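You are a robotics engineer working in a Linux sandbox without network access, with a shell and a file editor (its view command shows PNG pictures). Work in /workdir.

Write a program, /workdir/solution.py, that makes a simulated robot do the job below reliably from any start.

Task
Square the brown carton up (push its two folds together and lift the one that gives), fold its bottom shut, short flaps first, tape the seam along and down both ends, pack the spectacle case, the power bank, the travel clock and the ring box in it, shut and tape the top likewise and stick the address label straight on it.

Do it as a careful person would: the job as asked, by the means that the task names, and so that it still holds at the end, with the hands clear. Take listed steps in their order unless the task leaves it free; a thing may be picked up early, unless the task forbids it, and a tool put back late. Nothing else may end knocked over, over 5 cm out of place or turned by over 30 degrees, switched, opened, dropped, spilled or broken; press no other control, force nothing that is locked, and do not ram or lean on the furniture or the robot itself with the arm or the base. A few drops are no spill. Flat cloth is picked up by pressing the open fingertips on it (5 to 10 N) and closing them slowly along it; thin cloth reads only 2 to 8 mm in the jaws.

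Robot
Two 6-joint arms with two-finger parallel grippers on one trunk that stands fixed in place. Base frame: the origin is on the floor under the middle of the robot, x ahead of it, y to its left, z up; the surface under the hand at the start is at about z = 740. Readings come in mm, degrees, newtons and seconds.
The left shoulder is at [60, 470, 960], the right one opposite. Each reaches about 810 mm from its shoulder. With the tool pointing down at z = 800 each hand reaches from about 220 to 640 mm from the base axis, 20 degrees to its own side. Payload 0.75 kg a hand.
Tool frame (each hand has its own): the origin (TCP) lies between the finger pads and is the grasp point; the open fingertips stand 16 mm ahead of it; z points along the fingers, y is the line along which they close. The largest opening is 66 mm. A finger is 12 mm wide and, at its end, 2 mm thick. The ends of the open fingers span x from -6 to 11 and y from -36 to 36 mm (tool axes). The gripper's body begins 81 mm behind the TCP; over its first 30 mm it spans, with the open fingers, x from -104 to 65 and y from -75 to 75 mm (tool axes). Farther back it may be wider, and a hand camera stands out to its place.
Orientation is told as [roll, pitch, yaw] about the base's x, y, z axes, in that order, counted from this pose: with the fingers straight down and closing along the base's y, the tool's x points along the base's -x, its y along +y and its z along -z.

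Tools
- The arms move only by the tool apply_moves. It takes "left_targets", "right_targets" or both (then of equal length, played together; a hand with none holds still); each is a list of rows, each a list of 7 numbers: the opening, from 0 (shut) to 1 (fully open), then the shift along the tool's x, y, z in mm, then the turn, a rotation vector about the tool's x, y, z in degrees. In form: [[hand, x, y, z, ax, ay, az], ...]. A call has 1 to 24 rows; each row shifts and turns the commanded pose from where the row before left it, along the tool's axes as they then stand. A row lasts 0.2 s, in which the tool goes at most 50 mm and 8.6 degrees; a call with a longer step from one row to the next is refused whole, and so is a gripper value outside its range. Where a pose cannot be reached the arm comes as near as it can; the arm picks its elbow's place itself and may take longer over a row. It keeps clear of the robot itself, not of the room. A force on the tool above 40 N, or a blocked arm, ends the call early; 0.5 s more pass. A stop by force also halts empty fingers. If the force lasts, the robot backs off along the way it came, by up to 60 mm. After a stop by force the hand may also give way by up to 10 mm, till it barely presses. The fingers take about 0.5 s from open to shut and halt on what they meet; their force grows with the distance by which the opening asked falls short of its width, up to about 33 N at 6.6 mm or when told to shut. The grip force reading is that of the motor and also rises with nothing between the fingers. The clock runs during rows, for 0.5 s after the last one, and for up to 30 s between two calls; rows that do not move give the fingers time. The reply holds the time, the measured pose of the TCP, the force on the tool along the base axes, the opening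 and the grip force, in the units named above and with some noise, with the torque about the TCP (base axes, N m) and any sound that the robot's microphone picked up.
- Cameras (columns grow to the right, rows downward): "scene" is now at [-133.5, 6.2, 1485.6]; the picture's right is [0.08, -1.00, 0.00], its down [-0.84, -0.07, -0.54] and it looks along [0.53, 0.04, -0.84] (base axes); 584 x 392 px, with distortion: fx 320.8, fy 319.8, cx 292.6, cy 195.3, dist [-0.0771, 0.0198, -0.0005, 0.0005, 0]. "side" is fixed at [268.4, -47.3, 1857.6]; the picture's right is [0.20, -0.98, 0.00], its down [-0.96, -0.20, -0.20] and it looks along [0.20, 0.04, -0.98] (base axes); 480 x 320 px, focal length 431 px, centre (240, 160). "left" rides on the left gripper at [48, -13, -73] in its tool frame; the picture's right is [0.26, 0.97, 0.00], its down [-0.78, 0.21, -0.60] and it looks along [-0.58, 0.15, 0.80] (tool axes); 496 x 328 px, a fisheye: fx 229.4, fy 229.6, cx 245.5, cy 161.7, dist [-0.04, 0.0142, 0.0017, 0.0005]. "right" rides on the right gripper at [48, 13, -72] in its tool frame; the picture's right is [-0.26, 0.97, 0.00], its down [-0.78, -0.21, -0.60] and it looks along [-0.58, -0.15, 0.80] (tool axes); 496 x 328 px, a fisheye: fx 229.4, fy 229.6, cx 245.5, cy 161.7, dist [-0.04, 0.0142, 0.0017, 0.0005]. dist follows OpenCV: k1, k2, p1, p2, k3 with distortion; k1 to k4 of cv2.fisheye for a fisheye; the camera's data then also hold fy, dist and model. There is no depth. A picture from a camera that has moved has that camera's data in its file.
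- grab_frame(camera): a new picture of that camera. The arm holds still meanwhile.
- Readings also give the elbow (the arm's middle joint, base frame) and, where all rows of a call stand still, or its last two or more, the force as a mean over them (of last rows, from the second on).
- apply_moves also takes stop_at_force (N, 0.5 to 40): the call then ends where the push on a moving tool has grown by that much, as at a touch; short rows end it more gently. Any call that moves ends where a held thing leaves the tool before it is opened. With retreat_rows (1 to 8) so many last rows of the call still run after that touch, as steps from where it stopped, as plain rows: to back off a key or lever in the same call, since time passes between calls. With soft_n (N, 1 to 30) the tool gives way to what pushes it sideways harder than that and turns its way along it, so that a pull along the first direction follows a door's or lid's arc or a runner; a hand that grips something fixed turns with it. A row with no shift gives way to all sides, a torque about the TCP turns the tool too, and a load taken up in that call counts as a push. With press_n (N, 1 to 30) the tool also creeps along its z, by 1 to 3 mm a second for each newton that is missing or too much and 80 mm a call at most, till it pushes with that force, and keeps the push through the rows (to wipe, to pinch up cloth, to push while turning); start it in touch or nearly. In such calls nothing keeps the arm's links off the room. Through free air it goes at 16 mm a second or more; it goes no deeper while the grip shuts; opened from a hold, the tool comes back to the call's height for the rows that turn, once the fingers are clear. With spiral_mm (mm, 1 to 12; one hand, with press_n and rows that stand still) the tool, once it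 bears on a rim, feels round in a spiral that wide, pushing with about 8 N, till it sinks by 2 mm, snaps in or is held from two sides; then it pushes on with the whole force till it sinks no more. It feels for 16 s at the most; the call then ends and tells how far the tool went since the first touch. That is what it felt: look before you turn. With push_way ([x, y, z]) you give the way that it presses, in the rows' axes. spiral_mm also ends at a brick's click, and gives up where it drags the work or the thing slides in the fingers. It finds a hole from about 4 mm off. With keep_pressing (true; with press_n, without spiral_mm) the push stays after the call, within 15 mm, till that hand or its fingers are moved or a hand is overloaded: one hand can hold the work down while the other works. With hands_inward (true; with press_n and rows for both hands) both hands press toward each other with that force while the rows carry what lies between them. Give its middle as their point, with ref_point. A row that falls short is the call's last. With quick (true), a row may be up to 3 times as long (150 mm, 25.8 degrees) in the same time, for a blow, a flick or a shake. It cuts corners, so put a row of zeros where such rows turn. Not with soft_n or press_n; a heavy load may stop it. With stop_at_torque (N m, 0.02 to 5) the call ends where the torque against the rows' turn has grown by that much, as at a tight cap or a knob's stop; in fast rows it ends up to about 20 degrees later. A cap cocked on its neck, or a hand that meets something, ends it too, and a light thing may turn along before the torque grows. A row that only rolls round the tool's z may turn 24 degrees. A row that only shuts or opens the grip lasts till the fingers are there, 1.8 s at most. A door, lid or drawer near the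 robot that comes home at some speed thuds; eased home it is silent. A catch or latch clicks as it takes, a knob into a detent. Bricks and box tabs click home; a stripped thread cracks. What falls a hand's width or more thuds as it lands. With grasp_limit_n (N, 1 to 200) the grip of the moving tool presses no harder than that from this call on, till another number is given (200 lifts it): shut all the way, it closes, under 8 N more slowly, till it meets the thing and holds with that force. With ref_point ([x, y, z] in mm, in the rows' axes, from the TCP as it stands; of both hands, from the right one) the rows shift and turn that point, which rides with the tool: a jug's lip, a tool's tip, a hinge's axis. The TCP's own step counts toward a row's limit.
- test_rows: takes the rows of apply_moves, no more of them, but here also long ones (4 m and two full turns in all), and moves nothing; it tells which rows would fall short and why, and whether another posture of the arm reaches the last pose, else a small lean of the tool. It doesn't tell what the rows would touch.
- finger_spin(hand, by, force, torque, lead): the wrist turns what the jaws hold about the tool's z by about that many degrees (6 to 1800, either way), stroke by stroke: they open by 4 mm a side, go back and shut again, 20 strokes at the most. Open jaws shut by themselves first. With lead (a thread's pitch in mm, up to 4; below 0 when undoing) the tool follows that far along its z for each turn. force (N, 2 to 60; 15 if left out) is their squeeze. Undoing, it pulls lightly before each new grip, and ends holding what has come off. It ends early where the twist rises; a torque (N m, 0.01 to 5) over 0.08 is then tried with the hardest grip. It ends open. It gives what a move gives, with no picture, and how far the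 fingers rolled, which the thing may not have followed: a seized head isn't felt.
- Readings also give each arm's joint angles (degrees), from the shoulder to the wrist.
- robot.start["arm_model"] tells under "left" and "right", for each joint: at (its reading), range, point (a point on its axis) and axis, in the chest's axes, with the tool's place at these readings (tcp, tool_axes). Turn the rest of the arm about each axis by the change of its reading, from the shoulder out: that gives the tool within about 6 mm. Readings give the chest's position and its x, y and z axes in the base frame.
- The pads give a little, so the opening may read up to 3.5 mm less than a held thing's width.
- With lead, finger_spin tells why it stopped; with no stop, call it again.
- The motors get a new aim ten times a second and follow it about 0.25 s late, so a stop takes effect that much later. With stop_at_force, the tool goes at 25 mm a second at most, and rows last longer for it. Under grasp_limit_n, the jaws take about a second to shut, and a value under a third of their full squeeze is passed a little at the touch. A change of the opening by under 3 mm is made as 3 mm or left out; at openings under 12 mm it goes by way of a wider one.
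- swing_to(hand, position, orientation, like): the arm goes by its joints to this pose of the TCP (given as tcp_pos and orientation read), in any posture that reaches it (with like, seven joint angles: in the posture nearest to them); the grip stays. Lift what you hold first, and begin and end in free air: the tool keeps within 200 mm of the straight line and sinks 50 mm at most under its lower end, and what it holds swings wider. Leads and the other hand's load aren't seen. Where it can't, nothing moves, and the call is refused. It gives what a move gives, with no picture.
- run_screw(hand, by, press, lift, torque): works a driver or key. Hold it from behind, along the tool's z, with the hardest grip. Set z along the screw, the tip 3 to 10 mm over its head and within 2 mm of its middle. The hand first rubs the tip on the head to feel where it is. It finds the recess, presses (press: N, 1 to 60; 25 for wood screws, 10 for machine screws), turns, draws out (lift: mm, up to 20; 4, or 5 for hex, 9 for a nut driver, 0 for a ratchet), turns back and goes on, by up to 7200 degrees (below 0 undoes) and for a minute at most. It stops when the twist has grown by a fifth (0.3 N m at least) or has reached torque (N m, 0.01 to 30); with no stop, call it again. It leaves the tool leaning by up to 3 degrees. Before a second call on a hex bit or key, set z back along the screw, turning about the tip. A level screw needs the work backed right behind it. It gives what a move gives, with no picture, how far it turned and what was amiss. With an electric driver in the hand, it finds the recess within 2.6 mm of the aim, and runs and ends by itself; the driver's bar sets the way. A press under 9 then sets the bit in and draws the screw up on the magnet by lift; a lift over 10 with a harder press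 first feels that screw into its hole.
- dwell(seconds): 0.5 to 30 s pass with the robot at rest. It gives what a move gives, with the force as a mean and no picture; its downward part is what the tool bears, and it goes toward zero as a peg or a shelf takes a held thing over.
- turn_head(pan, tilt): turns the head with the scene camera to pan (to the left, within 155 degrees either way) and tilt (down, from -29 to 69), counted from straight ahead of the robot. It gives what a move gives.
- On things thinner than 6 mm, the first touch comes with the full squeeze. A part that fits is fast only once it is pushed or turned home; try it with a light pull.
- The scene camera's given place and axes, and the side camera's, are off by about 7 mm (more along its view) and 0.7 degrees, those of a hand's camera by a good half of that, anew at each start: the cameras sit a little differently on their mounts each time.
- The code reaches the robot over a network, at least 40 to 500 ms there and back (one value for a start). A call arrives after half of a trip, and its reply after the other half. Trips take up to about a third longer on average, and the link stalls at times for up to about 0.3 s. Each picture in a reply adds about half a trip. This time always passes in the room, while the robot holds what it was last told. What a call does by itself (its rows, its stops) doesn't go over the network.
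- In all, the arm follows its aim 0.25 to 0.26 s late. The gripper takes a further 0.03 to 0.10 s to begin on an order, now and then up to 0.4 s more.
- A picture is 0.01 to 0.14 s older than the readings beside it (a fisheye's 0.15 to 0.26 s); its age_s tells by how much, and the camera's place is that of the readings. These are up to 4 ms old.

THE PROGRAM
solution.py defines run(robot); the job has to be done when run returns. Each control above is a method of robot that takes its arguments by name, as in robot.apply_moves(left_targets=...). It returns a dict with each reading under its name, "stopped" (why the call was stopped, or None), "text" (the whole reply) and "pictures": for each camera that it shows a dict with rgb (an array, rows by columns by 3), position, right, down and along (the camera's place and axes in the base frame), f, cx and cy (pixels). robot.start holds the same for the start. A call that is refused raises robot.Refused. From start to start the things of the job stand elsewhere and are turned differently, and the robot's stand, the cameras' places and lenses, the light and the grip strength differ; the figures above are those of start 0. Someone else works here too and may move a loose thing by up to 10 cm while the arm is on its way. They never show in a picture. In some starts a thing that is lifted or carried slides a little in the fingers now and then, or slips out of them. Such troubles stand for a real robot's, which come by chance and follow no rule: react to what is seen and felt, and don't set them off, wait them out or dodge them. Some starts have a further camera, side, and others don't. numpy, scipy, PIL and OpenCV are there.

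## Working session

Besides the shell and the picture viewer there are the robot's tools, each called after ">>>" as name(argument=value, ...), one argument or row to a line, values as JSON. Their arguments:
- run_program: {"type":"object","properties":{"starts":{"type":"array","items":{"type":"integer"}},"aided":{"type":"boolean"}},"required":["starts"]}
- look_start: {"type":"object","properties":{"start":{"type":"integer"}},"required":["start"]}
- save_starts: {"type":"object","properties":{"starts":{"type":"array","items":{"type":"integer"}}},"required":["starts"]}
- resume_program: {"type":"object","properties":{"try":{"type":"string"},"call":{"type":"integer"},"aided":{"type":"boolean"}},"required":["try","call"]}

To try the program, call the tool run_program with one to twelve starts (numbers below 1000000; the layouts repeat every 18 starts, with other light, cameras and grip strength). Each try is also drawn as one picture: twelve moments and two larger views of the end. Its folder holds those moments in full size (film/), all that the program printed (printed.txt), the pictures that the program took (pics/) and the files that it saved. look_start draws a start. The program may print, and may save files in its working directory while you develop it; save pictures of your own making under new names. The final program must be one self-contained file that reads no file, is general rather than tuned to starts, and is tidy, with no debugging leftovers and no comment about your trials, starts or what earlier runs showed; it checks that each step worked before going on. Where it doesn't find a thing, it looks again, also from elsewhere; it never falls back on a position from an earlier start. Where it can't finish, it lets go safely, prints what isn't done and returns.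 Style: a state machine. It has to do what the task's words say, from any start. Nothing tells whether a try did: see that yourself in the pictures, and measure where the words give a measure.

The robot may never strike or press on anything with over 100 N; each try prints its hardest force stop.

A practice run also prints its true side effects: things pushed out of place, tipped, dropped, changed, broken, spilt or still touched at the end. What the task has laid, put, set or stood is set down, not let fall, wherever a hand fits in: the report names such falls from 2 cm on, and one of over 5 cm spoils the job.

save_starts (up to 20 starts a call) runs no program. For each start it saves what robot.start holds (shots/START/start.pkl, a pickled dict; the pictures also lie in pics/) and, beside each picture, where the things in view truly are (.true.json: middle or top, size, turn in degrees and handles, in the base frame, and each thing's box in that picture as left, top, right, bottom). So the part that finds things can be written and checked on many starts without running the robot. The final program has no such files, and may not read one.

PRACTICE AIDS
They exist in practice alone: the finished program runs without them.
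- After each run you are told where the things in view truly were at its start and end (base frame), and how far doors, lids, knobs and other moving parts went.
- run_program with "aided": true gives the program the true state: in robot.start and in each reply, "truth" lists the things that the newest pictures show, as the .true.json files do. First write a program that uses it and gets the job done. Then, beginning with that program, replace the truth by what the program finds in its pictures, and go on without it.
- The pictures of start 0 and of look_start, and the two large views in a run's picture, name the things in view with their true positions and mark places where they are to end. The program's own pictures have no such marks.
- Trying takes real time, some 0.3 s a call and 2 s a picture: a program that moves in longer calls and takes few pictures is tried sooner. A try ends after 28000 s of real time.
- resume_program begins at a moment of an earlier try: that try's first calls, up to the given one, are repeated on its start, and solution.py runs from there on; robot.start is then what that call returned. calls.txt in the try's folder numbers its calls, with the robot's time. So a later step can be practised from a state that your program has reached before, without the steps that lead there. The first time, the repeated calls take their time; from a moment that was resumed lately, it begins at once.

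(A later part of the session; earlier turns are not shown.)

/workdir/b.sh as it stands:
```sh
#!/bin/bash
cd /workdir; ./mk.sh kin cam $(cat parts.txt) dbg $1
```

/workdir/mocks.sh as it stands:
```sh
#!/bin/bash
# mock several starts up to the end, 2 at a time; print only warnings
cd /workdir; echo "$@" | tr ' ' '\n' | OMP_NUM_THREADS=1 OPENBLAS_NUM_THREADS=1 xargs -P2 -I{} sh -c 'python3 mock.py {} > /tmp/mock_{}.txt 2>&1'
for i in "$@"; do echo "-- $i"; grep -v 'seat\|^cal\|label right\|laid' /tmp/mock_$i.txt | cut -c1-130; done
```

```bash
cd /workdir && cat src/carton.py src/see.py src/fold.py
```

```text
LYING, INVERTED, UPRIGHT = "lying", "inverted", "upright"


class Carton:
    """The carton as last seen: place, yaw, the angle of its folds and those of the four upper flaps."""

    def __init__(self, stance, x, y, yaw, shear=90.0, *flaps):
        self.stance, self.x = stance, vec(x, y, yaw, shear, *(flaps or (0, 0, 0, 0)))
        self.yaw, self.shear, self.flaps = yaw, shear, self.x[4:]
        if stance == LYING:
            self.frame = lying(x, y, yaw, shear)
        else:
            self.frame = pose((x, y, TABLE + (136.0 if stance == INVERTED else 52.5)), rot(Z, yaw))
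        self.middle = self.frame[:3, 3]
        self.rim = self.frame @ pose(50.5 * Z)

    def boxes(self):
        return placed(self.frame, carton_plates(self.shear, [90 * (self.stance == UPRIGHT)] * 4, self.flaps))

    def with_flaps(self, long, short):
        return Carton(self.stance, *self.x[:4], long, short, long, short)

    def sheared(self, by):
        return Carton(self.stance, *self.x[:3], max(2.0, self.shear + by), *self.flaps)

    def off(self, place):
        """How far it is from a place, in steps of 11 mm or 3 degrees."""
        return np.abs((self.x[:3] - place) / (11, 11, 3)).max()

    def bounds(self):
        """One box round all of it."""
        points = apply(inv(self.frame), np.vstack([apply(F, half * CORNERS) for F, half in self.boxes()]))
        low, high = points.min(0), points.max(0)
        return self.frame @ pose((low + high) / 2), (high - low) / 2


def see_carton(body, guesses, shear=3.0, flaps=1.0):
    """The carton as the head's camera shows it near one of the guesses, whose angles are unsure by so much."""
    view, fits = card_view(body, body.look("scene")), []
    for guess in guesses:
        start = guess.x + np.r_[search(view, guess.boxes(), guess.middle, 110, 27), np.zeros(5)]
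        fits.append((Fit(lambda x: (Carton(guess.stance, *x).boxes(), None), [view], start,
                         [15, 15, 5, shear] + [flaps] * 4, (8, 5, 3, 3)), guess.stance))
    fit, stance = max(fits, key=lambda found: found[0].share)
    (print if fit.share < 0.55 else note)('  see', *fit.x[:4 + 4 * (flaps > 1)].round().astype(int), '%.2f/%d' % (fit.share, fit.agreed))
    if fit.share < 0.45:
        raise Failed("the carton is not where it should be")
    carton = Carton(stance, *fit.x)
    body.obstacles["carton"] = carton.bounds()
    return carton


def see_held(body, arm, views_of, boxes, *others):
    """How a thing sits in the jaws, in which it may have slid or turned; others are further likely seats."""
    held, arm.held = arm.held, []
    views = views_of(body, body.look(arm.name))
    arm.held = held

    def seat(x, guess):
        return pose((x[0], 0, x[1]), rot(Y, x[2])) @ guess

    fits = [(Fit(lambda x: (placed(arm.T @ seat(x, guess), boxes), None), views, (0, 0, 0), (4, 4, 4), (24, 12, 6, 3)),
             guess) for guess in (arm.grasp, *others)]
    fit, guess = max(fits, key=lambda found: found[0].share)
    (print if fit.share < 0.3 else note)('  seat', *['%s %.2f' % (f.x.round(), f.share) for f, _ in fits], 'tilt %.0f' % math.degrees(math.acos(-seat(fit.x, guess)[2, 2])), inv(seat(fit.x, guess))[:3:2, 3].round())
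    return seat(fit.x, guess) if fit.share > 0.28 else arm.grasp


def hand(place, z, y, point=(0, 0, 16)):
    """The tool pose that has this point of the hand at a place."""
    R = aim(z, y)
    return pose(np.asarray(place, float) - R @ vec(*point), R)


def slope(azimuth, dip):
    return rot(Z, azimuth) @ rot(Y, dip) @ X
CORNERS = np.array([(x, y, z) for x in (-1, 1) for y in (-1, 1) for z in (-1, 1)], float)
EDGES = [(k, np.insert(vec(a, b), k, 0)) for k in range(3) for a in (-1, 1) for b in (-1, 1)]


def carton_plates(shear=90.0, bottom=(0, 0, 0, 0), top=(0, 0, 0, 0)):
    """The carton as boxes: x along the seam, z toward its top; flaps go front, left, back, right."""
    sn, cs = sincos(shear)
    slant = vec(-cs, sn, 0) * 85
    folds = [-120 * X - slant, 120 * X - slant, 120 * X + slant, -120 * X + slant]
    plates = []
    for i in range(4):
        a, b = folds[i], folds[(i + 1) % 4]
        along, length, height = unit(b - a), np.linalg.norm(b - a) / 2, 47.0 if i % 2 else 50.5
        wall = pose((a + b) / 2 + 2 * np.cross(along, Z), np.column_stack([along, np.cross(Z, along), Z]))
        plates.append((wall, vec(length, 2, height)))
        for end, angle in ((-1, bottom[i]), (1, top[i])):
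            hinge = wall @ pose(end * height * Z, rot(X, -end * angle))
            plates.append((hinge @ pose(end * 43 * Z), vec(length - FLAP_INSET[i % 2], 2, 42.5)))
    return plates


FLAP_INSET = (1.0, 4.0)


def placed(T, boxes):
    return [(T @ F, half) for F, half in boxes]


def depth(boxes, eye, rays):
    """How far each ray goes to the nearest of the boxes."""
    F = np.array([b[0] for b in boxes])
    half = np.array([b[1] for b in boxes])[:, None]
    origin = np.einsum("bi,bij->bj", eye - F[:, :3, 3], F[:, :3, :3])[:, None]
    d = rays @ F[:, :3, :3]
    d = 1 / np.where(np.abs(d) < 1e-9, 1e-9, d)
    near = (-origin * d - half * np.abs(d)).max(2)
    far = (-origin * d + half * np.abs(d)).min(2)
    return np.where((near <= far) & (far > 0), near, np.inf).min(0)


def outline(picture, boxes, spacing=7.0):
    """Points of the boxes' outline: each one's box, place in that box, pixel and outward normal."""
    eye = picture.T[:3, 3]
    owner, local, world, ahead, middle = [], [], [], [], []
    for i, (F, half) in enumerate(boxes):
        view = apply(inv(F), eye)
        for k, corner in EDGES:
            if np.delete(corner * view > half, k).sum() != 1:
                continue
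            count = int(2 * half[k] * picture.focal[0] / np.linalg.norm(view - corner * half) / spacing)
            p = corner * half + np.outer((np.arange(count) + 0.5) * 2 / max(count, 1) - 1, np.eye(3)[k] * half)
            owner += [i] * count
            local.append(p)
            world.append(apply(F, p))
            ahead.append(world[-1] + F[:3, k])
            middle.append(apply(F, p * np.eye(3)[k]))
    local, world, ahead, middle = map(np.vstack, (local, world, ahead, middle))
    if not len(local):
        return np.zeros(0, int), local, local[:, :2], local[:, :2]
    pixel = picture.project(world)
    normal = (picture.project(ahead) - pixel)[:, ::-1] * (1, -1)
    normal /= np.maximum(np.linalg.norm(normal, axis=1), 1e-9)[:, None]
    inward = picture.project(world + 0.05 * (middle - world)) - pixel
    normal *= -np.sign((normal * inward).sum(1))[:, None]
    keep = picture.shows(pixel) & (world[:, 2] > 738)
    for out in (0.15, 2.5):
        keep &= np.isinf(depth(boxes, eye, picture.rays(pixel + out * normal)))
    return np.array(owner)[keep], local[keep], pixel[keep], normal[keep]


def sample(image, pixels):
    pixels = pixels.astype(np.float32)
    return cv2.remap(image, pixels[..., 0], pixels[..., 1], cv2.INTER_LINEAR, borderMode=cv2.BORDER_REPLICATE)


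def find_edges(picture, likeness, pixel, normal, reach):
    """Along each normal, where the thing's colour ends, and how clearly."""
    steps = np.arange(-reach - 5, reach + 5.01, 0.5)
    line = pixel[:, None] + steps[:, None] * normal[:, None]
    beside = (normal[:, ::-1] * (1, -1))[:, None]
    like, colour = (sum(sample(image, line + s * beside) for s in (-2, -1, 0, 1, 2)) / 5
                    for image in (likeness, picture.rgb.astype(np.float32)))
    kernel = np.r_[np.linspace(0.5, 1, 8), 0, -np.linspace(1, 0.5, 8)]
    step = cv2.filter2D(like, -1, kernel[None] / kernel[:8].sum()) * (np.abs(steps) <= reach)
    step *= cv2.erode(sample(picture.clear, line), np.ones((1, 11))) > 0.5
    best = (step * (1 - 0.3 * (steps / (reach + 1)) ** 2)).argmax(1).clip(10, len(steps) - 11)
    rows = np.arange(len(pixel))[:, None]
    near = colour[rows, best[:, None] + np.arange(-6, 7)]
    contrast = near[:, :2].mean(1) - near[:, -2:].mean(1)
    share = ((near - near[:, -2:].mean(1)[:, None]) @ contrast[..., None])[..., 0]
    share = np.clip(share / np.maximum((contrast ** 2).sum(1), 1)[:, None], -0.1, 1.1)
    return steps[best] + (share.sum(1) - 6.5) * 0.5, step[rows[:, 0], best]


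def tint(picture):
    """Redness, yellowness and lightness as logarithms, on which the light has little bearing."""
    c = np.log(cv2.GaussianBlur(picture.rgb.astype(np.float32), (0, 0), 0.7) + 6)
    return np.dstack([c[..., 0] - c[..., 1], c[..., 1] - c[..., 2], c.mean(2)])


def ramp(value, low, high):
    return np.clip((value - low) / (high - low), 0, 1).astype(np.float32)


def prism(frame, radius, half, pairs=8):
    """A cylinder about the frame's z as boxes."""
    side = radius * math.tan(math.pi / 2 / pairs)
    return [(frame @ pose((0, 0, 0), rot(Z, 180 * k / pairs)), vec(radius, side, half)) for k in range(pairs)]


def finger_points(width, side):
    y = width / 2
    return vec(*[(x, side * (y + out), z) for z, xs, outs in (
        (17, (-6, 9), (0, 3)), (-50, (-28, 28), (0, 30)), (-68, (-28, 28), (0, 34))) for x in xs for out in outs])


def hide(picture, points, margin=3):
    """Marks the hull of these points as showing nothing of use."""
    points = np.vstack([points, (points[:, None] + points[None]).reshape(-1, 3) / 2])
    points = points[apply(inv(picture.T), points)[:, 2] > 5]
    if len(points) > 2:
        hull = cv2.convexHull(np.round(picture.project(points)).clip(-3000, 3000).astype(np.int32))
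        cv2.fillConvexPoly(picture.clear, hull, 0)
        cv2.polylines(picture.clear, [hull], True, 0, 2 * margin + 1)


def nudge(x):
    return pose(x[:3], from_rotvec(x[3:6]))


class Fit:
    """Fits a model's outline to views; model(x) gives its boxes and the cameras' poses, or None for those.

    A view is a picture, how like the thing each of its pixels is and, if only some boxes are so, their numbers.
    """

    def __init__(self, model, views, start, spread, reaches=(12, 6, 3, 3), extra=lambda x: []):
        self.model, self.views, self.extra = model, views, extra
        self.x, spread = vec(*start), vec(*spread)
        prior = self.x.copy()
        for reach in reaches:
            self.measure(reach)
            base = self.misses(self.x)
            J = np.column_stack([(self.misses(self.x + 0.02 * d) - base) / 0.02 for d in np.diag(spread)])
            step = np.zeros(len(spread))
            for scale in np.geomspace(reach / 2, max(0.5, reach / 8), 6):
                weight = 2 / (1 + ((base + J @ step) / scale) ** 2) / max(1.0, scale) ** 2
                H = J.T @ (J * weight[:, None]) + np.eye(len(spread))
                step = np.linalg.solve(H, (prior - self.x) / spread - J.T @ (weight * base))
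            self.x += step * spread
        self.doubt = spread * np.sqrt(np.diag(np.linalg.inv(H)))
        self.errors = self.misses(self.x)
        self.agreed = int((np.abs(self.errors) < 1.2).sum())
        self.share = self.agreed / max(self.expected, 1)

    def measure(self, reach):
        boxes, cameras = self.model(self.x)
        self.marks, self.expected = [], 0
        for i, (picture, likeness, *chosen) in enumerate(self.views):
            picture.T = picture.T if cameras is None else cameras[i]
            parts = np.array(chosen or range(len(boxes)))
            owner, local, pixel, normal = outline(picture, [boxes[k] for k in parts], 7.0 if picture.fisheye else 4.0)
            owner = parts[owner]
            offset, step = find_edges(picture, likeness, pixel, normal, reach) if len(owner) else (owner, owner)
            keep = step > 0.35
            self.expected += (step != 0).sum()
            self.marks.append((owner[keep], local[keep], (pixel + offset[:, None] * normal)[keep], normal[keep]))

    def misses(self, x):
        boxes, cameras = self.model(x)
        frames = np.array([F for F, _ in boxes])
        misses = [self.extra(x)]
        for i, (owner, local, pixel, normal) in enumerate(self.marks):
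            points = np.einsum("nij,nj->ni", frames[owner, :3, :3], local) + frames[owner, :3, 3]
            seen = self.views[i][0].project(points, None if cameras is None else cameras[i])
            misses.append(((seen - pixel) * normal).sum(1))
        return np.concatenate(misses)


def search(view, boxes, centre, reach, turn, step=8.0):
    """The shift in x and y and the turn about centre that lay the boxes' outline best on a picture."""
    picture, likeness = view
    owner, local, pixel, normal = outline(picture, boxes, 6.0)
    if not len(owner):
        return np.zeros(3)
    eye, frames = picture.T[:3, 3], np.array([F for F, _ in boxes])
    world = np.einsum("nij,nj->ni", frames[owner, :3, :3], local) + frames[owner, :3, 3]
    far = np.linalg.norm(world - eye, axis=1)[:, None]
    margin = step * picture.focal[0] / far
    sides = np.array([eye + far * picture.rays(pixel + s * margin * normal) for s in (-1, 1)]) - centre
    line = np.arange(-(reach // step), reach // step + 1) * step
    shifts = np.array([(x, y, 0) for x in line for y in line if math.hypot(x, y) <= reach])
    best = []
    for angle in np.linspace(-turn, turn, 1 + 2 * int(turn / 5)):
        pixels = picture.project(centre + (sides @ rot(Z, angle).T)[:, None] + shifts[:, None])
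        step_up = sample(likeness, pixels[0]) - sample(likeness, pixels[1])
        shown = sample(picture.clear, pixels[0]) * sample(picture.clear, pixels[1])
        score = (step_up * shown).mean(1) - np.linalg.norm(shifts, axis=1) / 2000 - abs(angle) / 1000
        best.append((score.max(), *shifts[score.argmax(), :2], angle))
    return vec(*max(best)[1:])
class ShortFold:
    """Both shut hands fold the short flaps in, so far that they stay level."""

    STAGES, HOLD = ((2, 0), (50, 3), (100, 6), (146, 9)), 15

    def __init__(self, body, carton):
        self.body, self.rim = body, carton.rim

    def at(self, name, angle, out=0.0, up=0.0):
        side, (sn, cs) = SIDE[name], sincos(angle)
        way = vec(-side * np.interp(angle, (120, 165), (0.25, -0.05)), -0.58, -1)
        return self.rim @ hand((side * (122 - 50 * sn + 4 * cs + out), -45, 50 * cs + 4 * sn - 3 + up), way, X)

    def push(self, name, angle):
        sn, cs = sincos(angle)
        return self.rim[:3, :3] @ vec(-SIDE[name] * cs, 0, -sn)

    def arc(self, first, last):
        return {name: [self.at(name, angle) for angle in np.linspace(first, last, 8)] for name in SIDE}

    def hover(self):
        for arm in self.body.arms.values():
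            arm.carry()
        arc = self.arc(0, self.STAGES[-1][0])
        self.body.travel(grip=0, **{name: [self.at(name, -10, 18, 55)] + arc[name] for name in SIDE})

    def fold(self, rep):
        """Folds the flaps, holds them for a while and checks that they went all the way."""
        body, done = self.body, -10
        body.move(settle=2, speed=60, **{name: self.at(name, -10, 18) for name in SIDE})
        for angle, force in self.STAGES:
            for name, arm in body.arms.items():
                arm.push = force * self.push(name, (done + angle) / 2)
            body.move(speed=45, rest=1, **self.arc(done, angle)); rep(angle)
            done = angle
        ways = {name: self.push(name, done) for name in SIDE}
        for name, arm in body.arms.items():
            arm.push = force * ways[name]
        body.move(rest=3, **self.arc(done, done))
        body.bear(force + 8, **ways)
        body.wait(self.HOLD); rep('held')
        short = max(body.arms[name].lag() @ way for name, way in ways.items())
        body.left.push = body.right.push = np.zeros(3)
        body.move(speed=55, rest=0, **self.arc(done, 35))
        body.move(speed=80, **{name: self.at(name, 10, 18, 55) for name in SIDE})
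        note('  fold', short.round(1))
        if short > 14:
            raise Failed("a flap did not give")


class LongFold(ShortFold):
    """Both shut hands press the long flaps down on the short ones until they stay half shut."""

    STAGES, HOLD = ((2, 0), (25, 5), (50, 7), (70, 8), (90, 10)), 10

    def at(self, name, angle, out=0.0, up=0.0):
        side, (sn, cs) = -SIDE[name], sincos(angle)
        way = vec(-0.7, 0.7, -1) if name == "left" else vec(0.4, -0.78, -1)
        return self.rim @ hand((20, side * (87 - 65 * sn + 4 * cs + out), 65 * cs + 4 * sn + up), way, np.cross(Z, way))

    def push(self, name, angle):
        sn, cs = sincos(angle)
        return self.rim[:3, :3] @ vec(0, SIDE[name] * cs, -sn)
```

```bash
cd /workdir && cat src/gun.py src/tape.py src/goods.py
```

```text
GUN = ([(np.eye(4), vec(66, *half)) for half in ((11, 9), (9, 13), (5, 15))] + prism(pose((127, 27, 0)), 54, 25)
       + prism(pose((127, 27, 24.5)), 38, 1))
GUN_PARTS = [vec((-64, 0, 0), (64, 0, 0)).repeat(8, 0) + 16 * np.tile(CORNERS, (2, 1)),
             vec(127, 27, 0) + CORNERS * (50, 50, 27), vec(210, -20, 0) + CORNERS * (34, 24, 29)]
ROLLER = vec(232, -31, 0)


def gun_views(body, picture):
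    """The handle with the orange roll, and the red handle with the roll's hub."""
    red, yellow, _ = against_card(body, picture)
    return [(picture, ramp(red + yellow, -0.05, 0.25), *range(11)), (picture, ramp(red, 0.3, 0.55), 0, 1, 2, *range(11, 19))]


def gun_lying(x, y, yaw):
    return pose((x, y, TABLE + 29), rot(Z, yaw))


def see_gun(body, picture, guess=None):
    """Where the tape gun lies, as the middle of its handle and the way to its nose, or None."""
    views = gun_views(body, picture)
    if guess is None:
        red_parts = [(np.eye(4), vec(64, 11, 1))] + prism(pose((127, 27, 0)), 36, 1, 3)
        guess = locate(views[1][:2], red_parts, TABLE + 45, range(0, 360, 6), PLAN[..., 1] < 150)[:3]
    reaches = (8, 5, 3, 3) if picture.camera == "scene" else (24, 12, 6, 3)
    fit = Fit(lambda x: (placed(gun_lying(*x), GUN), None), views, guess, (10, 10, 5), reaches)
    (print if fit.share < 0.45 else note)('  gun', picture.camera, fit.x.round(1), '%.2f/%d' % (fit.share, fit.agreed))
    return fit.x if fit.share > 0.33 else None


class Gun:
    """The right hand takes the tape gun by its handle and puts it back where it lay."""

    TILT = 45

    def __init__(self, body):
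        self.body, self.arm = body, body.right
        self.home, self.taken = None, False

    @staticmethod
    def grip(tilt):
        return hand((45, 0, 2), slope(0, 90 - tilt), -Y, (0, 0, 0))

    def hold(self, grasp):
        self.arm.grasp = grasp
        self.arm.carry(4, apply(grasp, (105, 8, 0)), [apply(grasp, part) for part in GUN_PARTS], apply(grasp, ROLLER))

    def holds(self):
        return self.taken and self.arm.grip == 0 and 18 < self.arm.width < 29

    def check(self):
        if not self.holds():
            raise Failed("the tape gun is not in the hand")

    def droop(self):
        """Looks how the gun sits in the jaws and tells by how many degrees its nose has sunk there."""
        self.check()
        self.hold(see_held(self.body, self.arm, gun_views, GUN, inv(self.grip(57))))
        return math.degrees(math.acos(-self.arm.grasp[2, 2])) - self.TILT

    def off_wall(self, T):
        """The shift that gives the hand at this pose some room from the wall behind it."""
        q = self.arm.kin.plan([T])[0]
        return max(0.0, 18 - self.body.clearance(self.arm, q, set(self.body.obstacles) - {"wall"}, 0)) * Y

    def grasp(self, place, tilt):
        """Shuts the jaws on the handle, looking on the way; tells where the gun lies."""
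        body, grip = self.body, gun_lying(*place) @ self.grip(tilt)
        body.travel(grip={"right": 1}, right=[shifted(grip, 90 * Z), grip])
        for height, limit in ((90, 25), (45, 10)):
            body.move(right=shifted(grip, height * Z), speed=60)
            seen = see_gun(body, body.look("right"), place)
            if seen is None or np.linalg.norm(seen - place) > limit:
                raise Failed("the tape gun was moved")
            place, grip = seen, gun_lying(*seen) @ self.grip(tilt)
        body.move(right=grip, speed=30, settle=1.5)
        if not 18 < body.jaws("right", 0, 6) < 27:
            raise Failed("the hand missed the tape gun")
        return place

    def let_go(self):
        self.arm.carry()
        self.body.jaws("right", 0, 3)
        self.body.jaws("right", 0.8, 4)
        self.taken = False
        self.body.move(right=shifted(self.arm.goal, 90 * Z), speed=60)

    def take(self):
        body, place = self.body, self.body.seek("tape gun", "right", lambda picture: see_gun(self.body, picture))
        self.arm.carry()
        shift = self.off_wall(gun_lying(*place) @ self.grip(self.TILT)); note('  gun off wall', shift[1].round(), place.round())
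        if shift[1] > 8:
            place = self.grasp(place, 12) + shift
            body.move(right=shifted(self.arm.goal, shift), speed=20, settle=2)
            self.let_go()
        place = self.grasp(place, self.TILT)
        if self.home is None or np.linalg.norm(place - self.home) > 25:
            self.home = place
        self.taken, grip = True, self.arm.goal
        self.hold(inv(self.grip(self.TILT)))
        for height, speed in ((40, 25), (130, 70)):
            body.move(right=shifted(grip, height * Z), speed=speed)
            self.check()
        self.droop()

    def lay(self):
        """Lowers the gun till it lies flat; a sunken nose lands first and turns back in the jaws."""
        body, lying = self.body, gun_lying(*self.home)
        grip = lying @ self.grip(self.TILT)
        body.travel(rate=35, right=[shifted(grip, self.off_wall(grip) + by * Z) for by in (130, 0)])
        droop = self.droop()
        droop *= droop > 3
        down = lying @ inv(self.arm.grasp) @ pose((0, 0, 0), rot(Y, -droop))
        down = shifted(down, self.off_wall(down))
        body.move(right=shifted(down, (20 + 3.4 * droop) * Z), speed=50, settle=2.5)
        self.check()
        body.move(right=shifted(down, -2 * Z), speed=8, stop_at_force=38)
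        if self.arm.T[2, 3] > down[2, 3] + 15:
            raise Failed("something is in the tape gun's place")
        self.let_go()
def gun_at(rim, x, z, lean, y=0.0):
    """The gun with its roller at a place on the seam's plane and its handle leaning ahead."""
    sn, cs = sincos(lean)
    nose = vec(-sn, 0, -cs)
    return rim @ pose((x, y, z), np.column_stack([nose, np.cross(Y, nose), Y])) @ pose(-ROLLER)


class Taping:
    """The left hand keeps the flaps and the carton down while the right one rolls the gun along the seam."""

    WALL = 136.5
    COURSE = ((-168, -30, -25), (-146, -52, -38), (-136, 4, -38), (-113, 20, 5), (120, 13, 12), (134, 1, 60),
              (136, -54, 60), (165, -52, 30), (175, 40, 10))

    def __init__(self, body, carton, gun):
        self.body, self.rim, self.gun, self.width = body, carton.rim, gun, body.right.width

    def at(self, x, z, lean):
        return gun_at(self.rim, x, z, lean) @ inv(self.body.right.grasp)

    def astride(self, up):
        return self.rim @ hand((78, 0, 4.5 + up), slope(180, 70), -Y)

    def beside(self, up):
        return self.rim @ hand((52, -68 - 0.3 * up, 4.5 + up), slope(100, 67), slope(10, 0))

    def along(self, x, z):
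        return self.rim[:3, :3] @ vec(x, 0, z)

    def lean(self, side, leans):
        """The first of these leans at an end wall that leaves the arm some reach."""
        for lean in leans:
            if self.body.right.kin.reach(self.at(side * self.WALL, 0, lean)) > 14:
                break
        return lean

    def hover(self):
        body = self.body
        body.left.carry()
        body.travel(rate=35, right=[self.at(*place) for place in self.COURSE])
        if abs(self.gun.droop()) > 20:
            raise Failed("the tape gun has turned in the hand")
        self.width = body.right.width
        body.travel(grip={"left": 1}, left=[self.astride(75), self.astride(0)])

    def hold(self):
        body = self.body
        body.move(left=self.astride(50), speed=60, settle=2)
        for up, force in ((30, 3), (12, 7), (0, 11), (0, 16)):
            body.left.push = -force * Z
            body.move(left=self.astride(up), speed=25, rest=1)

    def step_aside(self):
        body = self.body
        body.left.push = np.zeros(3)
        between = shifted(self.astride(40), self.rim[:3, :3] @ (20, -90, 0))
        body.move(left=[self.astride(0), self.astride(25), between, self.beside(35), self.beside(8)], speed=70, turn=40)
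        body.move(left=self.beside(0), speed=10, rest=0)
        body.left.push = -15 * Z
        body.move(left=self.beside(0), rest=4)

    def pried(self):
        """By how much the gun, twisting under a push on its roller, has pried the jaws apart."""
        return max(0.0, self.body.right.width - self.width)

    def roller(self, side=-1):
        """Where the roller is read to be, and how far the gun's twist has taken it from there to one side."""
        arm = self.body.right
        gun = inv(self.rim) @ arm.T @ arm.grasp
        return apply(gun, ROLLER)[::2], 12.5 * self.pried() * side * np.sign(gun[0, 1]) * gun[:3:2, 1]

    def roll(self, *places, push=(0, 0), speed=30, rest=1):
        """Rolls through these places with this push, which the left hand answers."""
        body = self.body
        body.right.push, body.left.push = self.along(*push), self.along(-0.7 * push[0], -16)
        body.move(left=body.left.goal, right=[self.at(*place) for place in places], speed=speed, turn=20, rest=rest)
        note('#%d'%body.robot.n,np.round(places[-1]).astype(int),np.round(self.roller()[0]).astype(int),'%.1f'%self.pried(),*body.heard[self.__dict__.get('n',0):]);self.n=len(body.heard)
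        self.gun.check()

    def wall(self, side, stages):
        """Presses the roller on an end wall and rolls it through these heights and leans, feeling for the wall."""
        x, slack = side * self.WALL, 0.0
        for (z, lean), force in [(stages[0], 4)] + [(stage, 8) for stage in stages[:1] + stages]:
            self.roll((x, z + slack, lean), push=(-side * force, 0), speed=20, rest=2)
            read, twist = self.roller(side)
            x, slack = read[0] + side * 12 * max(0.0, self.pried() - 1.5), slack + 0.7 * (z - read[1] - twist[1])
            if lean < stages[0][1] and self.body.heard[-1:] == ["snap"]:
                return
            if abs(read[0] + twist[0] - side * self.WALL) > 30:
                raise Failed("the roller did not meet the wall")

    def climb(self, lean):
        """Takes the roller from the first wall over the edge and presses it on the flaps."""
        x, z = -113, 20
        self.roll((-137, 5, lean), speed=20)
        self.roll((-135, 16, -24), (-125, z, -8), (x, z, 5), speed=20)
        for _ in range(4):
            behind = -113 - sum(self.roller())[0]
            if behind < 4:
                return self.roll((x, 13, 5), push=(0, -10), speed=15, rest=3)
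            x, z = x + min(behind, 12), z + 5 * (self.pried() > 0.8)
            self.roll((x, z, 5), speed=20, rest=2)
        raise Failed("the roller did not get over the edge")

    def tape(self):
        body = self.body
        body.heard.clear()
        first, last = self.lean(-1, range(-40, -24, 3)), self.lean(1, range(62, 52, -3))
        self.hold()
        self.roll((-148, -52, first), speed=40)
        self.roll((-137, -52, first), speed=15)
        self.wall(-1, [(z, first) for z in (-52, -38, -22, -4)])
        self.climb(first)
        self.roll((-20, 13, 8), push=(0.5, -10))
        self.step_aside()
        self.roll((120, 13, 12), push=(0, -10), rest=2)
        self.roll((121, 13, 25), speed=15)
        self.roll((130, 10, 45), (134, 1, last), (132, -7, last), speed=20)
        self.wall(1, [(z, last) for z in (-8, -22, -38, -52)] + [(-52, lean) for lean in (50, 43, 39, 36)])
        self.roll((165, -52, 30))
        self.roll((182, -30, 17), self.COURSE[-1])
        body.left.push = np.zeros(3)
        body.move(left=[self.beside(0), self.beside(45)], speed=50)


def shows_tape(picture, rim, points):
    """Whether the card is redder at these points of the seam than to both sides of them."""
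    pixels = np.array([picture.project(apply(rim, np.add(points, y * Y))) for y in (0, -50, 50)])
    red = sample(tint(picture)[..., 0], pixels)
    shown = np.all([picture.shows(row) for row in pixels], 0)
    note('  tape', (100 * (red[0] - red[1:].mean(0))[shown]).round().astype(int))
    return shown.sum() > 1 and (red[0] - red[1:].mean(0))[shown].min() > 0.08


def is_taped(body, carton):
    """Looks at the seam and at both ends."""
    rim, picture = carton.rim, body.look("scene")
    ends = {side: [(124 * side, 0, z) for z in (-12, -22, -32)] for side in (-1, 1)}
    if not all(shows_tape(picture, rim, part) for part in ([(x, 0, 2) for x in range(-105, 106, 21)], ends[1])):
        return False
    return shows_tape(body.peer("right", apply(rim, (-260, 0, 100)), apply(rim, ends[-1][1])), rim, ends[-1])
class Good:
    """A thing to pack: its shape, the colour that tells it, how it is held and its slot in the carton."""

    def __init__(self, name, half, radius, weight, colour, hold, slot):
        self.name, self.half, self.weight, self.colour = name, vec(*half), weight, colour
        self.boxes = [(np.eye(4), self.half - 0.55 * radius * (1 - axis)) for axis in np.eye(3)]
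        self.turns = range(0, 360, 90 if half[0] == half[1] else 180)
        along, height, tilt, flip = hold
        self.grip = hand((along, 0, height), slope(0, 90 - tilt), flip * Y, (0, 0, 0))
        self.slot = pose((slot[0], 0, slot[1] + half[2] - 52.5), rot(Z, slot[2]))

    def views(self, body, picture):
        return [(picture, self.colour(*against_card(body, picture)))]

    def lying(self, x, y, yaw):
        return pose((x, y, TABLE + self.half[2]), rot(Z, yaw))


def blue(red, yellow, light):
    return ramp(-yellow, 0.38, 0.55) * ramp(-red, 0.1, 0.25)


def black(red, yellow, light):
    return ramp(-red - yellow, 0.32, 0.44) * ramp(yellow, -0.62, -0.5) * ramp(-light, -0.1, 0.2)


def red_and_white(red, yellow, light):
    frame, dial = ramp(red, 0.15, 0.35) * ramp(yellow, -0.62, -0.5), ramp(light, 0.1, 0.3) * ramp(-yellow, 0.1, 0.2)
    patches = cv2.findContours((frame > 0.5).astype(np.uint8), cv2.RETR_EXTERNAL, cv2.CHAIN_APPROX_SIMPLE)[0]
    inside = cv2.drawContours(np.zeros_like(frame), [cv2.convexHull(patch) for patch in patches], -1, 1, -1)
    return np.max([frame, dial, cv2.erode(inside, np.ones((3, 3)))], 0)


def purple(red, yellow, light):
    return ramp(-yellow, 0.42, 0.65) * ramp(red, -0.1, 0.05)


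GOODS = (Good("spectacle case", (72.5, 27, 17), 15, 0.8, blue, (24, 10, 25, 1), (11, 4, 90)),
         Good("power bank", (46, 22, 11), 5, 1.2, black, (-10, 11, 25, -1), (-67, 8, 180)),
         Good("travel clock", (27.5, 27.5, 13), 5, 0.6, red_and_white, (-8, 10, 12, -1), (72, 8, 0)),
         Good("ring box", (25, 25, 17), 4, 0.4, purple, (0, 10, 15, 1), (8, 38, 180)))
ON_TABLE = (np.abs(PLAN - (470, 330)) < (260, 310)).all(2)


def see_good(body, good, picture, near=None):
    """Where a thing lies on the table, as x, y and yaw; None if the picture does not show it."""
    views = good.views(body, picture)
    allowed = ON_TABLE if near is None else np.linalg.norm(PLAN - near[:2], axis=2) < 125
    *start, contrast = locate(views[0], good.boxes[:1], TABLE + 1.5 * good.half[2], range(0, good.turns[1], 10), allowed)
    reaches = (4, 3, 3) if picture.camera == "scene" else (16, 8, 4, 3)
    fit = Fit(lambda x: (placed(good.lying(*x), good.boxes), None), views, start, (6, 6, 12), reaches)
    (print if contrast < 0.45 or fit.share < 0.25 else note)('  %s' % good.name[:5], picture.camera, fit.x.round(1), '%.2f %.2f/%d' % (contrast, fit.share, fit.agreed))
    if near is not None:
        fit.x[2] = near[2] + wrap(fit.x[2] - near[2], good.turns[1])
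    return fit.x if contrast > 0.3 else None


class Packing:
    """The left hand takes one thing from the table and sets it down in its slot."""

    def __init__(self, body, good):
        self.body, self.good, self.arm = body, good, body.left
        self.grip, self.place, self.aside = good.grip, None, np.zeros(3)

    def over(self, place, back=0.0):
        return self.good.lying(*place) @ self.good.grip @ pose((max(0.0, 0.7 * back - 20), 0, -back))

    def way_down(self, carton):
        """The hand's poses from above the flaps down to the slot."""
        slot = shifted(carton.frame @ self.good.slot, self.aside)
        inward = -9 * np.sign(self.good.slot[0, 3]) * (abs(self.good.slot[0, 3]) > 30) * carton.frame[:3, 0]
        top = slot[:3, 3] + inward + (carton.middle[2] + 162 + self.good.half[2] - slot[2, 3]) * Z
        lean = rot(np.cross(Z, self.arm.kin.shoulder - top), 12)
        below = [shifted(slot, by) for by in (inward + 115 * Z, 45 * Z, 12 * Z, -2 * Z)]
        return [T @ self.grip for T in [pose(top, lean @ slot[:3, :3])] + below]

    def rating(self, place, way_down):
        path = [self.over(place, 100), self.over(place, 12)]
        onward = self.arm.kin.plan(path + way_down)[1]
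        return min(self.body.rate("left", path, ("goods", self.good.name)), 20) + np.clip(onward, -5, 5)

    def hold(self, grip):
        self.grip, self.arm.grasp = grip, inv(grip)
        self.arm.carry(self.good.weight, inv(grip)[:3, 3], [apply(inv(grip), self.good.half * CORNERS)])

    def holds(self):
        return self.arm.grip == 0 and abs(self.arm.width - 2 * self.good.half[1]) < 6

    def check(self):
        if not self.holds():
            raise Failed("the %s is not in the hand" % self.good.name)

    def take(self, place, carton):
        body, good, way_down = self.body, self.good, self.way_down(carton)
        place = max((place + (0, 0, turn) for turn in good.turns), key=lambda p: self.rating(p, way_down))
        self.arm.carry()
        body.travel(grip={"left": 1}, left=[self.over(place, 100), self.over(place)])
        for back, limit in ((100, 30), (50, 12)):
            body.move(left=self.over(place, back), speed=60)
            seen = see_good(body, good, body.look("left"), place)
            if seen is None or np.linalg.norm(seen - place) > limit:
                raise Failed("the %s was moved" % good.name)
            self.place = place = seen
        body.move(left=self.over(place, 28), speed=40, settle=1.2)
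        body.move(left=self.over(place, 10), speed=25, rest=0)
        body.move(left=self.over(place), speed=8)
        body.jaws("left", 0, 5)
        self.hold(good.grip)
        for rise, speed in ((0, 25), (22, 25), (72, 50)):
            body.move(left=shifted(self.over(place), rise * Z), speed=speed, rest=3)
            self.check()

    def hover(self, carton):
        self.body.travel(rate=40, left=self.way_down(carton))
        self.check()
        self.hold(inv(see_held(self.body, self.arm, self.good.views, self.good.boxes)))
        self.grip = shifted(self.good.grip, (self.grip - self.good.grip)[:3, 3] * (0.5, 0, 1))

    def let_go(self):
        self.arm.carry()
        self.body.jaws("left", min(1.0, (2 * self.good.half[1] + 10) / OPENING), 4)

    def put_back(self):
        down = self.good.lying(*self.place) @ self.grip
        self.body.travel(rate=40, left=[shifted(down, 70 * Z), down])
        self.body.move(left=shifted(down, 14 * Z), speed=40)
        self.body.move(left=down, speed=8)
        self.let_go()

    def set_down(self, carton):
        body, (top, *way, down) = self.body, self.way_down(carton)
        body.move(left=top, speed=40, settle=2)
        for T in way:
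            body.move(left=T, speed=45, settle=2 * (T is not way[-1]))
            if np.linalg.norm(self.arm.lag()) > 9:
                self.aside = np.clip(self.aside - self.arm.lag() * (0.7, 0.7, 0), -7, 7)
                body.move(left=top, speed=45)
                raise Failed("the %s did not go down freely" % self.good.name)
        body.move(left=down, speed=8)
        held = self.holds()
        self.let_go()
        body.move(left=way[::-1] + [top], speed=60)
        if not held:
            raise Failed("the %s slipped out of the hand" % self.good.name)
```

```bash
cd /workdir && cat src/label.py src/square.py src/cal.py; ./b.sh main; time ./mocks.sh 16 2
```

```text
LABEL = [(np.eye(4), vec(57, 38, 0.3))]
FEEDER_HEIGHT = TABLE + 75
AT_FEEDER = (np.abs(PLAN - (630, -430)) < (210, 175)).all(2)


def label_view(body, picture):
    red, yellow, light = against_card(body, picture)
    return picture, ramp(light, 0.0, 0.3) * ramp(-red - yellow, 0.1, 0.3)


def label_lying(x, y, yaw, z=FEEDER_HEIGHT):
    return pose((x, y, z), rot(Z, yaw))


def see_label(body, picture, guess=None, z=FEEDER_HEIGHT):
    """Where the label lies at this height, as x, y and the way from its free end, or None."""
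    view = label_view(body, picture)
    if guess is None:
        guess = locate(view, LABEL, z, range(-90, 90, 6), AT_FEEDER)[:3]
    reaches = (4, 3, 3) if picture.camera == "scene" else (24, 12, 6, 3)
    fit = Fit(lambda x: (placed(label_lying(*x, z), LABEL), None), [view], guess, (10, 10, 5), reaches)
    note('  label', picture.camera, fit.x.round(1), '%.2f/%d' % (fit.share, fit.agreed))
    return fit.x if fit.share > 0.45 and fit.agreed > 15 else None


class Labelling:
    """The right hand peels the label off its feeder by the free end, rolls it on to the top and presses it down."""

    SPOT, LENGTH = pose((0, 44, 2.5), rot(Z, 180)), 99.0

    def __init__(self, body):
        self.body, self.arm, self.spot = body, body.right, None

    def on(self, frame, dip=35, along=-43.0, back=0.0):
        """The hand with its fingertips at a place of the label, closing on its two faces."""
        return frame @ hand((along, 0, 0), slope(0, dip), slope(0, dip + 90), (1, 0, 16 + back))

    def arc(self, angle, up=0.0):
        """The hand when the label's far end is on the carton and the label rises from there at this angle."""
        sn, cs = sincos(angle)
        return self.on(self.spot @ pose((self.LENGTH * (1 - cs), 0, self.LENGTH * sn + up)))

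    def peel(self):
        body, arm = self.body, self.arm
        place = body.seek("label", "right", lambda picture: see_label(body, picture))
        arm.carry()
        body.travel(grip={"right": 1}, right=self.on(label_lying(*place), 55, -25, 100))
        seen = see_label(body, body.look("right"), place)
        if seen is None or np.linalg.norm(seen - place) > 25:
            raise Failed("the label was moved")
        grip = self.on(label_lying(*seen))
        body.travel(grip={"right": 0.4}, rate=35, settle=1.5, right=[self.on(label_lying(*seen), back=35), grip])
        body.move(right=grip, speed=20, settle=1.2)
        body.jaws("right", 0, 5)
        body.joints({"right": arm.kin.lifted(arm.q_goal, 73, 10)}, rate=8)
        if see_label(body, body.look("right"), seen) is not None:
            raise Failed("the label stayed on its feeder")
        arm.carry(held=[apply(inv(self.on(np.eye(4), 0)), LABEL[0][1] * CORNERS)])

    def hover(self, carton):
        self.spot = carton.rim @ self.SPOT
        self.body.travel(rate=35, right=[self.arc(46, 50), self.arc(10)])

    def lay(self):
        body = self.body
        body.move(right=self.arc(46, 15), speed=40, settle=1.5)
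        body.move(right=[self.arc(angle) for angle in (46, 36, 24, 16, 9)], speed=15)
        self.arm.carry()
        body.jaws("right", 0.12, 4)
        body.move(right=shifted(self.arc(9), self.spot[:3, :3] @ (-35, 0, 2)), speed=15)
        body.move(right=shifted(self.arm.goal, 70 * Z))

    def smooth(self):
        """Presses the label down from its far end to the near one and tells by how much it is askew."""
        body, spot = self.body, self.spot
        planned = vec(*spot[:2, 3], math.degrees(math.atan2(spot[1, 0], spot[0, 0])))
        seen = see_label(body, body.peer("right", apply(spot, (-60, 0, 190)), spot[:3, 3]), planned, spot[2, 3])
        if seen is None:
            raise Failed("the label is not on the carton")
        print('  laid', (seen - planned).round(1))
        tips = [self.on(label_lying(*seen, spot[2, 3]), 75, along) for along in (46, 23, 0, -23, -46)]
        body.travel(grip={"right": 0}, right=[shifted(tips[0], 40 * Z)] + tips)
        body.move(right=shifted(tips[0], 12 * Z), speed=50, settle=2)
        for tip in tips:
            body.move(right=[shifted(tip, by * Z) for by in (8, -7)], speed=12, rest=3); note('  press', self.arm.lag()[2].round(), self.arm.force[2].round())
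            body.move(right=shifted(tip, 10 * Z), speed=30, rest=0)
        body.move(right=shifted(tips[-1], 70 * Z))
        return abs(seen[2] - planned[2])
class Squaring:
    """The hands' poses for opening the lying carton, in a frame at the foot of its left fold."""

    STOP, PAD = (-6, 0, 16), (0, -33, 16)

    def __init__(self, body, carton, found, tries):
        fold, home = (apply(c.frame, (120 + 85 * sincos(c.shear)[1], 0, 0)) for c in (carton, found))
        self.frame, self.yaw = pose((*fold[:2], TABLE), rot(Z, carton.yaw)), carton.yaw
        self.body, self.first = body, max(carton.shear, 2.0)
        self.across, self.flat = self.frame[:3, 1], carton.shear < CRACKED
        self.height = (0.7, -0.8, 2.2, -2.3)[tries % 4]
        self.shift = 0.0 if self.flat else max(1.0, 130 + (fold - home) @ self.across)

    def slide(self, angle):
        return float(np.interp(angle, (max(45, self.first + 3), 92), (0, self.shift)))

    def left(self, angle, out=0.0, up=0.0):
        dip = np.interp(angle, (40, 60, 92), (78, 66, 42))
        up += 14.5 * sincos(dip)[1] + min(9.0, self.slide(angle) / 2)
        way = -90 - 0.7 * min(self.yaw, 0)
        return self.frame @ hand((0, 4 + out - self.slide(angle), up), slope(way, dip), slope(way + 90, 0), self.STOP)

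    def right(self, angle, out=0.0, up=0.0):
        sn, cs = sincos(angle)
        crease = vec(0, -240 - 170 * cs, 4 + 170 * sn)
        dip = 75 if self.flat else np.interp(angle, (91.9, 92, 135), (63, 72, 74))
        tip = crease + (self.height * Z if self.flat else vec(0, -4 * sn, -4 * cs) + 17 * slope(90, max(dip, angle)))
        return self.frame @ hand(tip + (0, -out - self.slide(angle), up), slope(90, dip), Y, self.PAD)

    def carton(self, angle, slide):
        middle = apply(self.frame, (0, -120 - 85 * sincos(angle)[1] - slide, 0))
        return Carton(LYING, *middle[:2], self.yaw, angle)

    def hover(self):
        body, first = self.body, self.first
        body.left.carry(contact=self.STOP)
        body.right.carry(contact=self.PAD)
        angles = (first, 74) if self.flat else (first, 92, 135)
        body.travel(grip={"left": 0, "right": 1}, left=[self.left(first, 0, 70)] + [self.left(a) for a in angles[:2]],
                    right=[self.right(first, 12, 60)] + [self.right(a) for a in angles])

    def seize(self):
        body, first = self.body, self.first
        body.move(left=self.left(first, 0, 10), right=self.right(first, 12, 10), speed=60, settle=2.5)
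        body.move(left=self.left(first), right=self.right(first, 12), speed=7)
        body.left.push = -8 * Z
        body.settle("right", within=1.0)
        body.move(left=self.left(first), right=self.right(first), speed=25)

    def span(self):
        return np.linalg.norm(apply(self.body.left.T, self.STOP) - apply(self.body.right.T, self.PAD))

    def squeeze(self, angle, force, rest=2):
        """Pushes the two folds together with this force while the right one goes to this angle."""
        left, right = self.body.left, self.body.right
        sn, cs = sincos(angle)
        right.push = force * self.frame[:3, :3] @ unit(vec(0, 240 + 170 * cs, -170 * sn))
        if self.slide(angle):
            left.push = -(right.push @ self.across + 1) * self.across
        else:
            left.push = -0.7 * (right.push @ self.across) * self.across - 8 * Z
        self.body.move(left=self.left(angle), right=self.right(angle), speed=40, rest=rest)


CRACKED = 11.0


def crack(body, way, rep):
    """Pushes the flat carton's folds together and lifts the right one until the creases keep it ajar."""
    way.seize()
    way.squeeze(way.first, 8)
    way.squeeze(way.first, 19)
    span = way.span(); note('  z', apply(body.left.T, way.STOP)[2].round(1), apply(body.right.T, way.PAD)[2].round(1), span.round(1))
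    way.squeeze(13, 20); note(round(span - way.span(), 1))
    way.squeeze(24, 18); note(round(span - way.span(), 1))
    if span - way.span() > 4:
        for angle, force in ((34, 13), (45, 10), (60, 8), (74, 7)):
            way.squeeze(angle, force)
        body.wait(5)
        ease = (55, 4), (35, 2), (22, 0)
    else:
        ease = (13, 12), (way.first, 8), (way.first, 0)
    for angle, force in ease:
        way.squeeze(angle, force, 0)
    body.left.push = body.right.push = np.zeros(3)
    body.move(left=[way.left(angle, 3, 10), way.left(angle, 10, 70)], right=[way.right(angle, 20), way.right(angle, 20, 60)])
    return way.carton(angle, 0)


def bend(body, way, rep):
    """Raises the folds, shifts the carton off the things beside it and bends it on until it stays square."""
    left, right = body.left, body.right
    way.seize(); rep('at')
    for angle in np.linspace(way.first, 91, 7):
        way.squeeze(angle, np.interp(angle, (20, 70), (10, 6)), 2 * (angle < 45)); rep(angle)
    right.push, left.push = 5 * way.across - 19 * Z, -3 * way.across
    body.move(left=left.goal, right=way.right(92), turn=15, rest=3); rep('press')
    left.push = np.zeros(3)
    body.move(left=[way.left(92, 20, 30), way.left(92, 50, 200)])
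    body.obstacles["carton"] = way.carton(92, way.shift).bounds()
    body.withdraw("left"); rep('off')
    for angle in (100, 110, 120, 130, 136):
        right.push = np.interp(angle, (100, 130), (18, 7)) * (0.3 * way.across - Z)
        body.move(right=way.right(angle), speed=40, rest=2 * (angle > 135)); rep(angle)
    body.wait(15); rep('held')
    right.push = 2 * way.across - 5 * Z
    body.move(right=[way.right(angle) for angle in (120, 105)], speed=50, rest=0)
    right.push = np.zeros(3)
    body.move(right=[way.right(90, 0, 3), way.right(80, 10, 8), way.right(80, 20, 80)], speed=40); rep('free')
    return way.carton(83, way.shift)
TABLE = 740.0
LOOKOUTS = [(93, 16, 114, -84, 60, -117), (84, 46, 67, -54, 105, -15), (78, 43, 54, -21, 88, 78),
            (31, 20, 108, 85, 26, 136), (29, 39, 73, 57, 80, 89), (18, 41, 67, 44, 104, -38)]
FINGER_CORNER = vec(8.5, 34, 16)
PLAN = np.stack(np.meshgrid(np.arange(150, 900, 3.0), np.arange(-650, 650, 3.0), indexing="ij"), -1)


def from_above(picture, image, z):
    """An image of that picture laid out on the grid PLAN at this height."""
    pixels = picture.project(np.dstack([PLAN, np.full(PLAN.shape[:2], z)]))
    return sample(image, pixels), sample(picture.clear, pixels) > 0.99


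def locate(view, boxes, z, yaws, allowed=True):
    """Where, at this height, the boxes' footprint stands out best in a view: x, y, yaw and the contrast."""
    likeness, shown = from_above(*view, z)
    reach = int(max(np.linalg.norm(F[:2, 3]) + np.linalg.norm(half[:2]) for F, half in boxes) / 3) + 9
    grid = np.stack(np.meshgrid(*[np.arange(-reach, reach + 1) * 3.0] * 2, [0], indexing="ij"), -1)[:, :, 0]
    best = []
    for yaw in yaws:
        out = np.min([gap((grid @ rot(Z, yaw)).reshape(-1, 3), *box) for box in boxes], 0).reshape(grid.shape[:2])
        inside, round_it = out < 0, (out > 9) & (out < 22)
        kernel = inside / inside.sum() - round_it / round_it.sum()
        score = cv2.filter2D(likeness * shown, -1, kernel, borderType=cv2.BORDER_CONSTANT) * allowed
        best.append((score.max(), *PLAN.reshape(-1, 2)[score.argmax()], yaw))
    return np.roll(max(best), -1)


def lying(x, y, heading, shear):
    """The frame of the carton as it lies on its front wall; heading is the way its top points."""
    return pose((x, y, TABLE + 4 + 85 * sincos(shear)[0]), rot(Z, heading) @ np.column_stack([Y, Z, X]))


def against_card(body, picture):
    """A picture's redness, yellowness and lightness, counted from those of the card."""
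    return np.moveaxis(tint(picture) - body.card[picture.camera], 2, 0)


def card_view(body, picture):
    return picture, ramp(against_card(body, picture)[1], -0.18, -0.07)


def card_level(picture, frame):
    """The flat carton's tint at some points of this picture."""
    pixels = picture.project(apply(frame, [(x, 6, z) for x in range(-150, 151, 30) for z in range(-90, 91, 30)]))
    return sample(tint(picture), pixels[None])[0][picture.shows(pixels)]


def find_flat(body):
    """Where the flat carton lies, as x, y and heading, and the picture that shows it."""
    picture = body.look("scene")
    yellow = tint(picture)[..., 1]
    above, shown = from_above(picture, yellow, TABLE + 8)
    yellow -= np.median(above[shown & (np.abs(PLAN - (500, 0)) < (220, 500)).all(2)])
    view = picture, ramp(yellow, 0.07, 0.14) * ramp(-yellow, -0.45, -0.35)
    start = locate(view, [(np.eye(4), vec(136, 205, 1))], TABLE + 8, range(-90, 90, 4))[:3]
    body.card["scene"] = np.median(card_level(picture, lying(*start, 2)), 0)
    fit = Fit(lambda x: (placed(lying(*x[:3], 2), carton_plates(2)), [picture.given @ pose(x[3] * Z)]),
              [card_view(body, picture)], (*start, 0), (20, 20, 5, 12))
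    if fit.share < 0.6:
        raise Failed("the flat carton is not in sight")
    return fit.x[:3], picture


def fingertip(pictures, side):
    """The pixel of a fingertip's corner, which stays dark in all pictures of its hand's camera."""
    first, corner = pictures[0], FINGER_CORNER * (1, side, 1)
    expected, beyond = first.project([corner, corner + (2, 0, 4)], first.given)
    grid = expected + np.stack(np.meshgrid(*[np.arange(-25, 25, 0.25)] * 2), -1)
    patch = sample(np.max([p.rgb[..., 0] for p in pictures], axis=0).astype(np.float32), grid)
    dark = grid[patch <= np.percentile(patch, (3, 60)) @ (0.7, 0.3) + 0.5]
    ahead = dark @ unit(beyond - expected)
    return dark[ahead > ahead.max() - 0.5].mean(0)


def calibrate(body):
    """Finds the arms' and the cameras' errors from views of the flat carton and of the fingertips."""
    start, scene = find_flat(body)
    pictures = {name: [] for name in SIDE}
    for name, own in pictures.items():
        for q in LOOKOUTS:
            body.travel(**{name: vec(*q)})
            own.append(body.look(name))
        body.withdraw(name)
        body.card[name] = np.percentile(np.concatenate([card_level(p, lying(*start, 2)) for p in own]), 55, 0)
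    if np.abs(find_flat(body)[0] - start).max() > 2:
        raise Failed("the carton was moved meanwhile")
    plates, first = carton_plates(2), {"left": 9, "right": 26}
    tips = {name: [fingertip(own, side) for side in (-1, 1)] for name, own in pictures.items()}

    def model(x):
        cameras = [scene.given @ nudge(x[3:9])]
        for name, own in pictures.items():
            errors = x[first[name]:]
            kin = Kinematics(name, errors[12:17])
            cameras += [kin.fk(p.angles + errors[:6]) @ p.given @ nudge(errors[6:12]) for p in own]
        return placed(shifted(lying(*x[:3], 2), 0.7 * Z), plates), cameras

    def tip_misses(x):
        return np.tile([own[0].project(FINGER_CORNER * [(1, -1, 1), (1, 1, 1)],
                                       own[0].given @ nudge(x[first[name] + 6:])) - tips[name]
                        for name, own in pictures.items()], 15).ravel()

    arm_spread = [0.7, 0.4, 0.4, 2, 2, 2.5, 4, 4, 5, 0.3, 0.3, 0.3, 1, 1, 1, 0.15, 0.15]
    fit = Fit(model, [card_view(body, p) for p in [scene] + pictures["left"] + pictures["right"]],
              np.r_[start, np.zeros(40)], [20, 20, 3, 7, 7, 10, 0.7, 0.7, 0.7] + 2 * arm_spread,
              (32, 32, 20, 12, 6, 3, 3), tip_misses)
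    note('cal', round(fit.share, 2), np.median(np.abs(fit.errors)).round(2))
    if fit.share < 0.6:
        raise Failed("the views of the carton do not agree")
    body.head = nudge(fit.x[3:9])
    for name, arm in body.arms.items():
        arm.adjust(fit.x[first[name]:])
    return fit.x[:3]
-- 16
TIGHT 98 right -13 carton 6 [ 67 -14 153 -93  36 131]
not done: pack the spectacle case, pack the power bank, pack the travel clock, pack the ring box, fold the top shut, tape the top,
mock done t=1682 calls=734
-- 2
not done: pack the spectacle case, pack the power bank, pack the travel clock, pack the ring box, fold the top shut, tape the top,
mock done t=1700 calls=742
real	4m5.556s
user	6m3.496s
sys	0m45.188s
```

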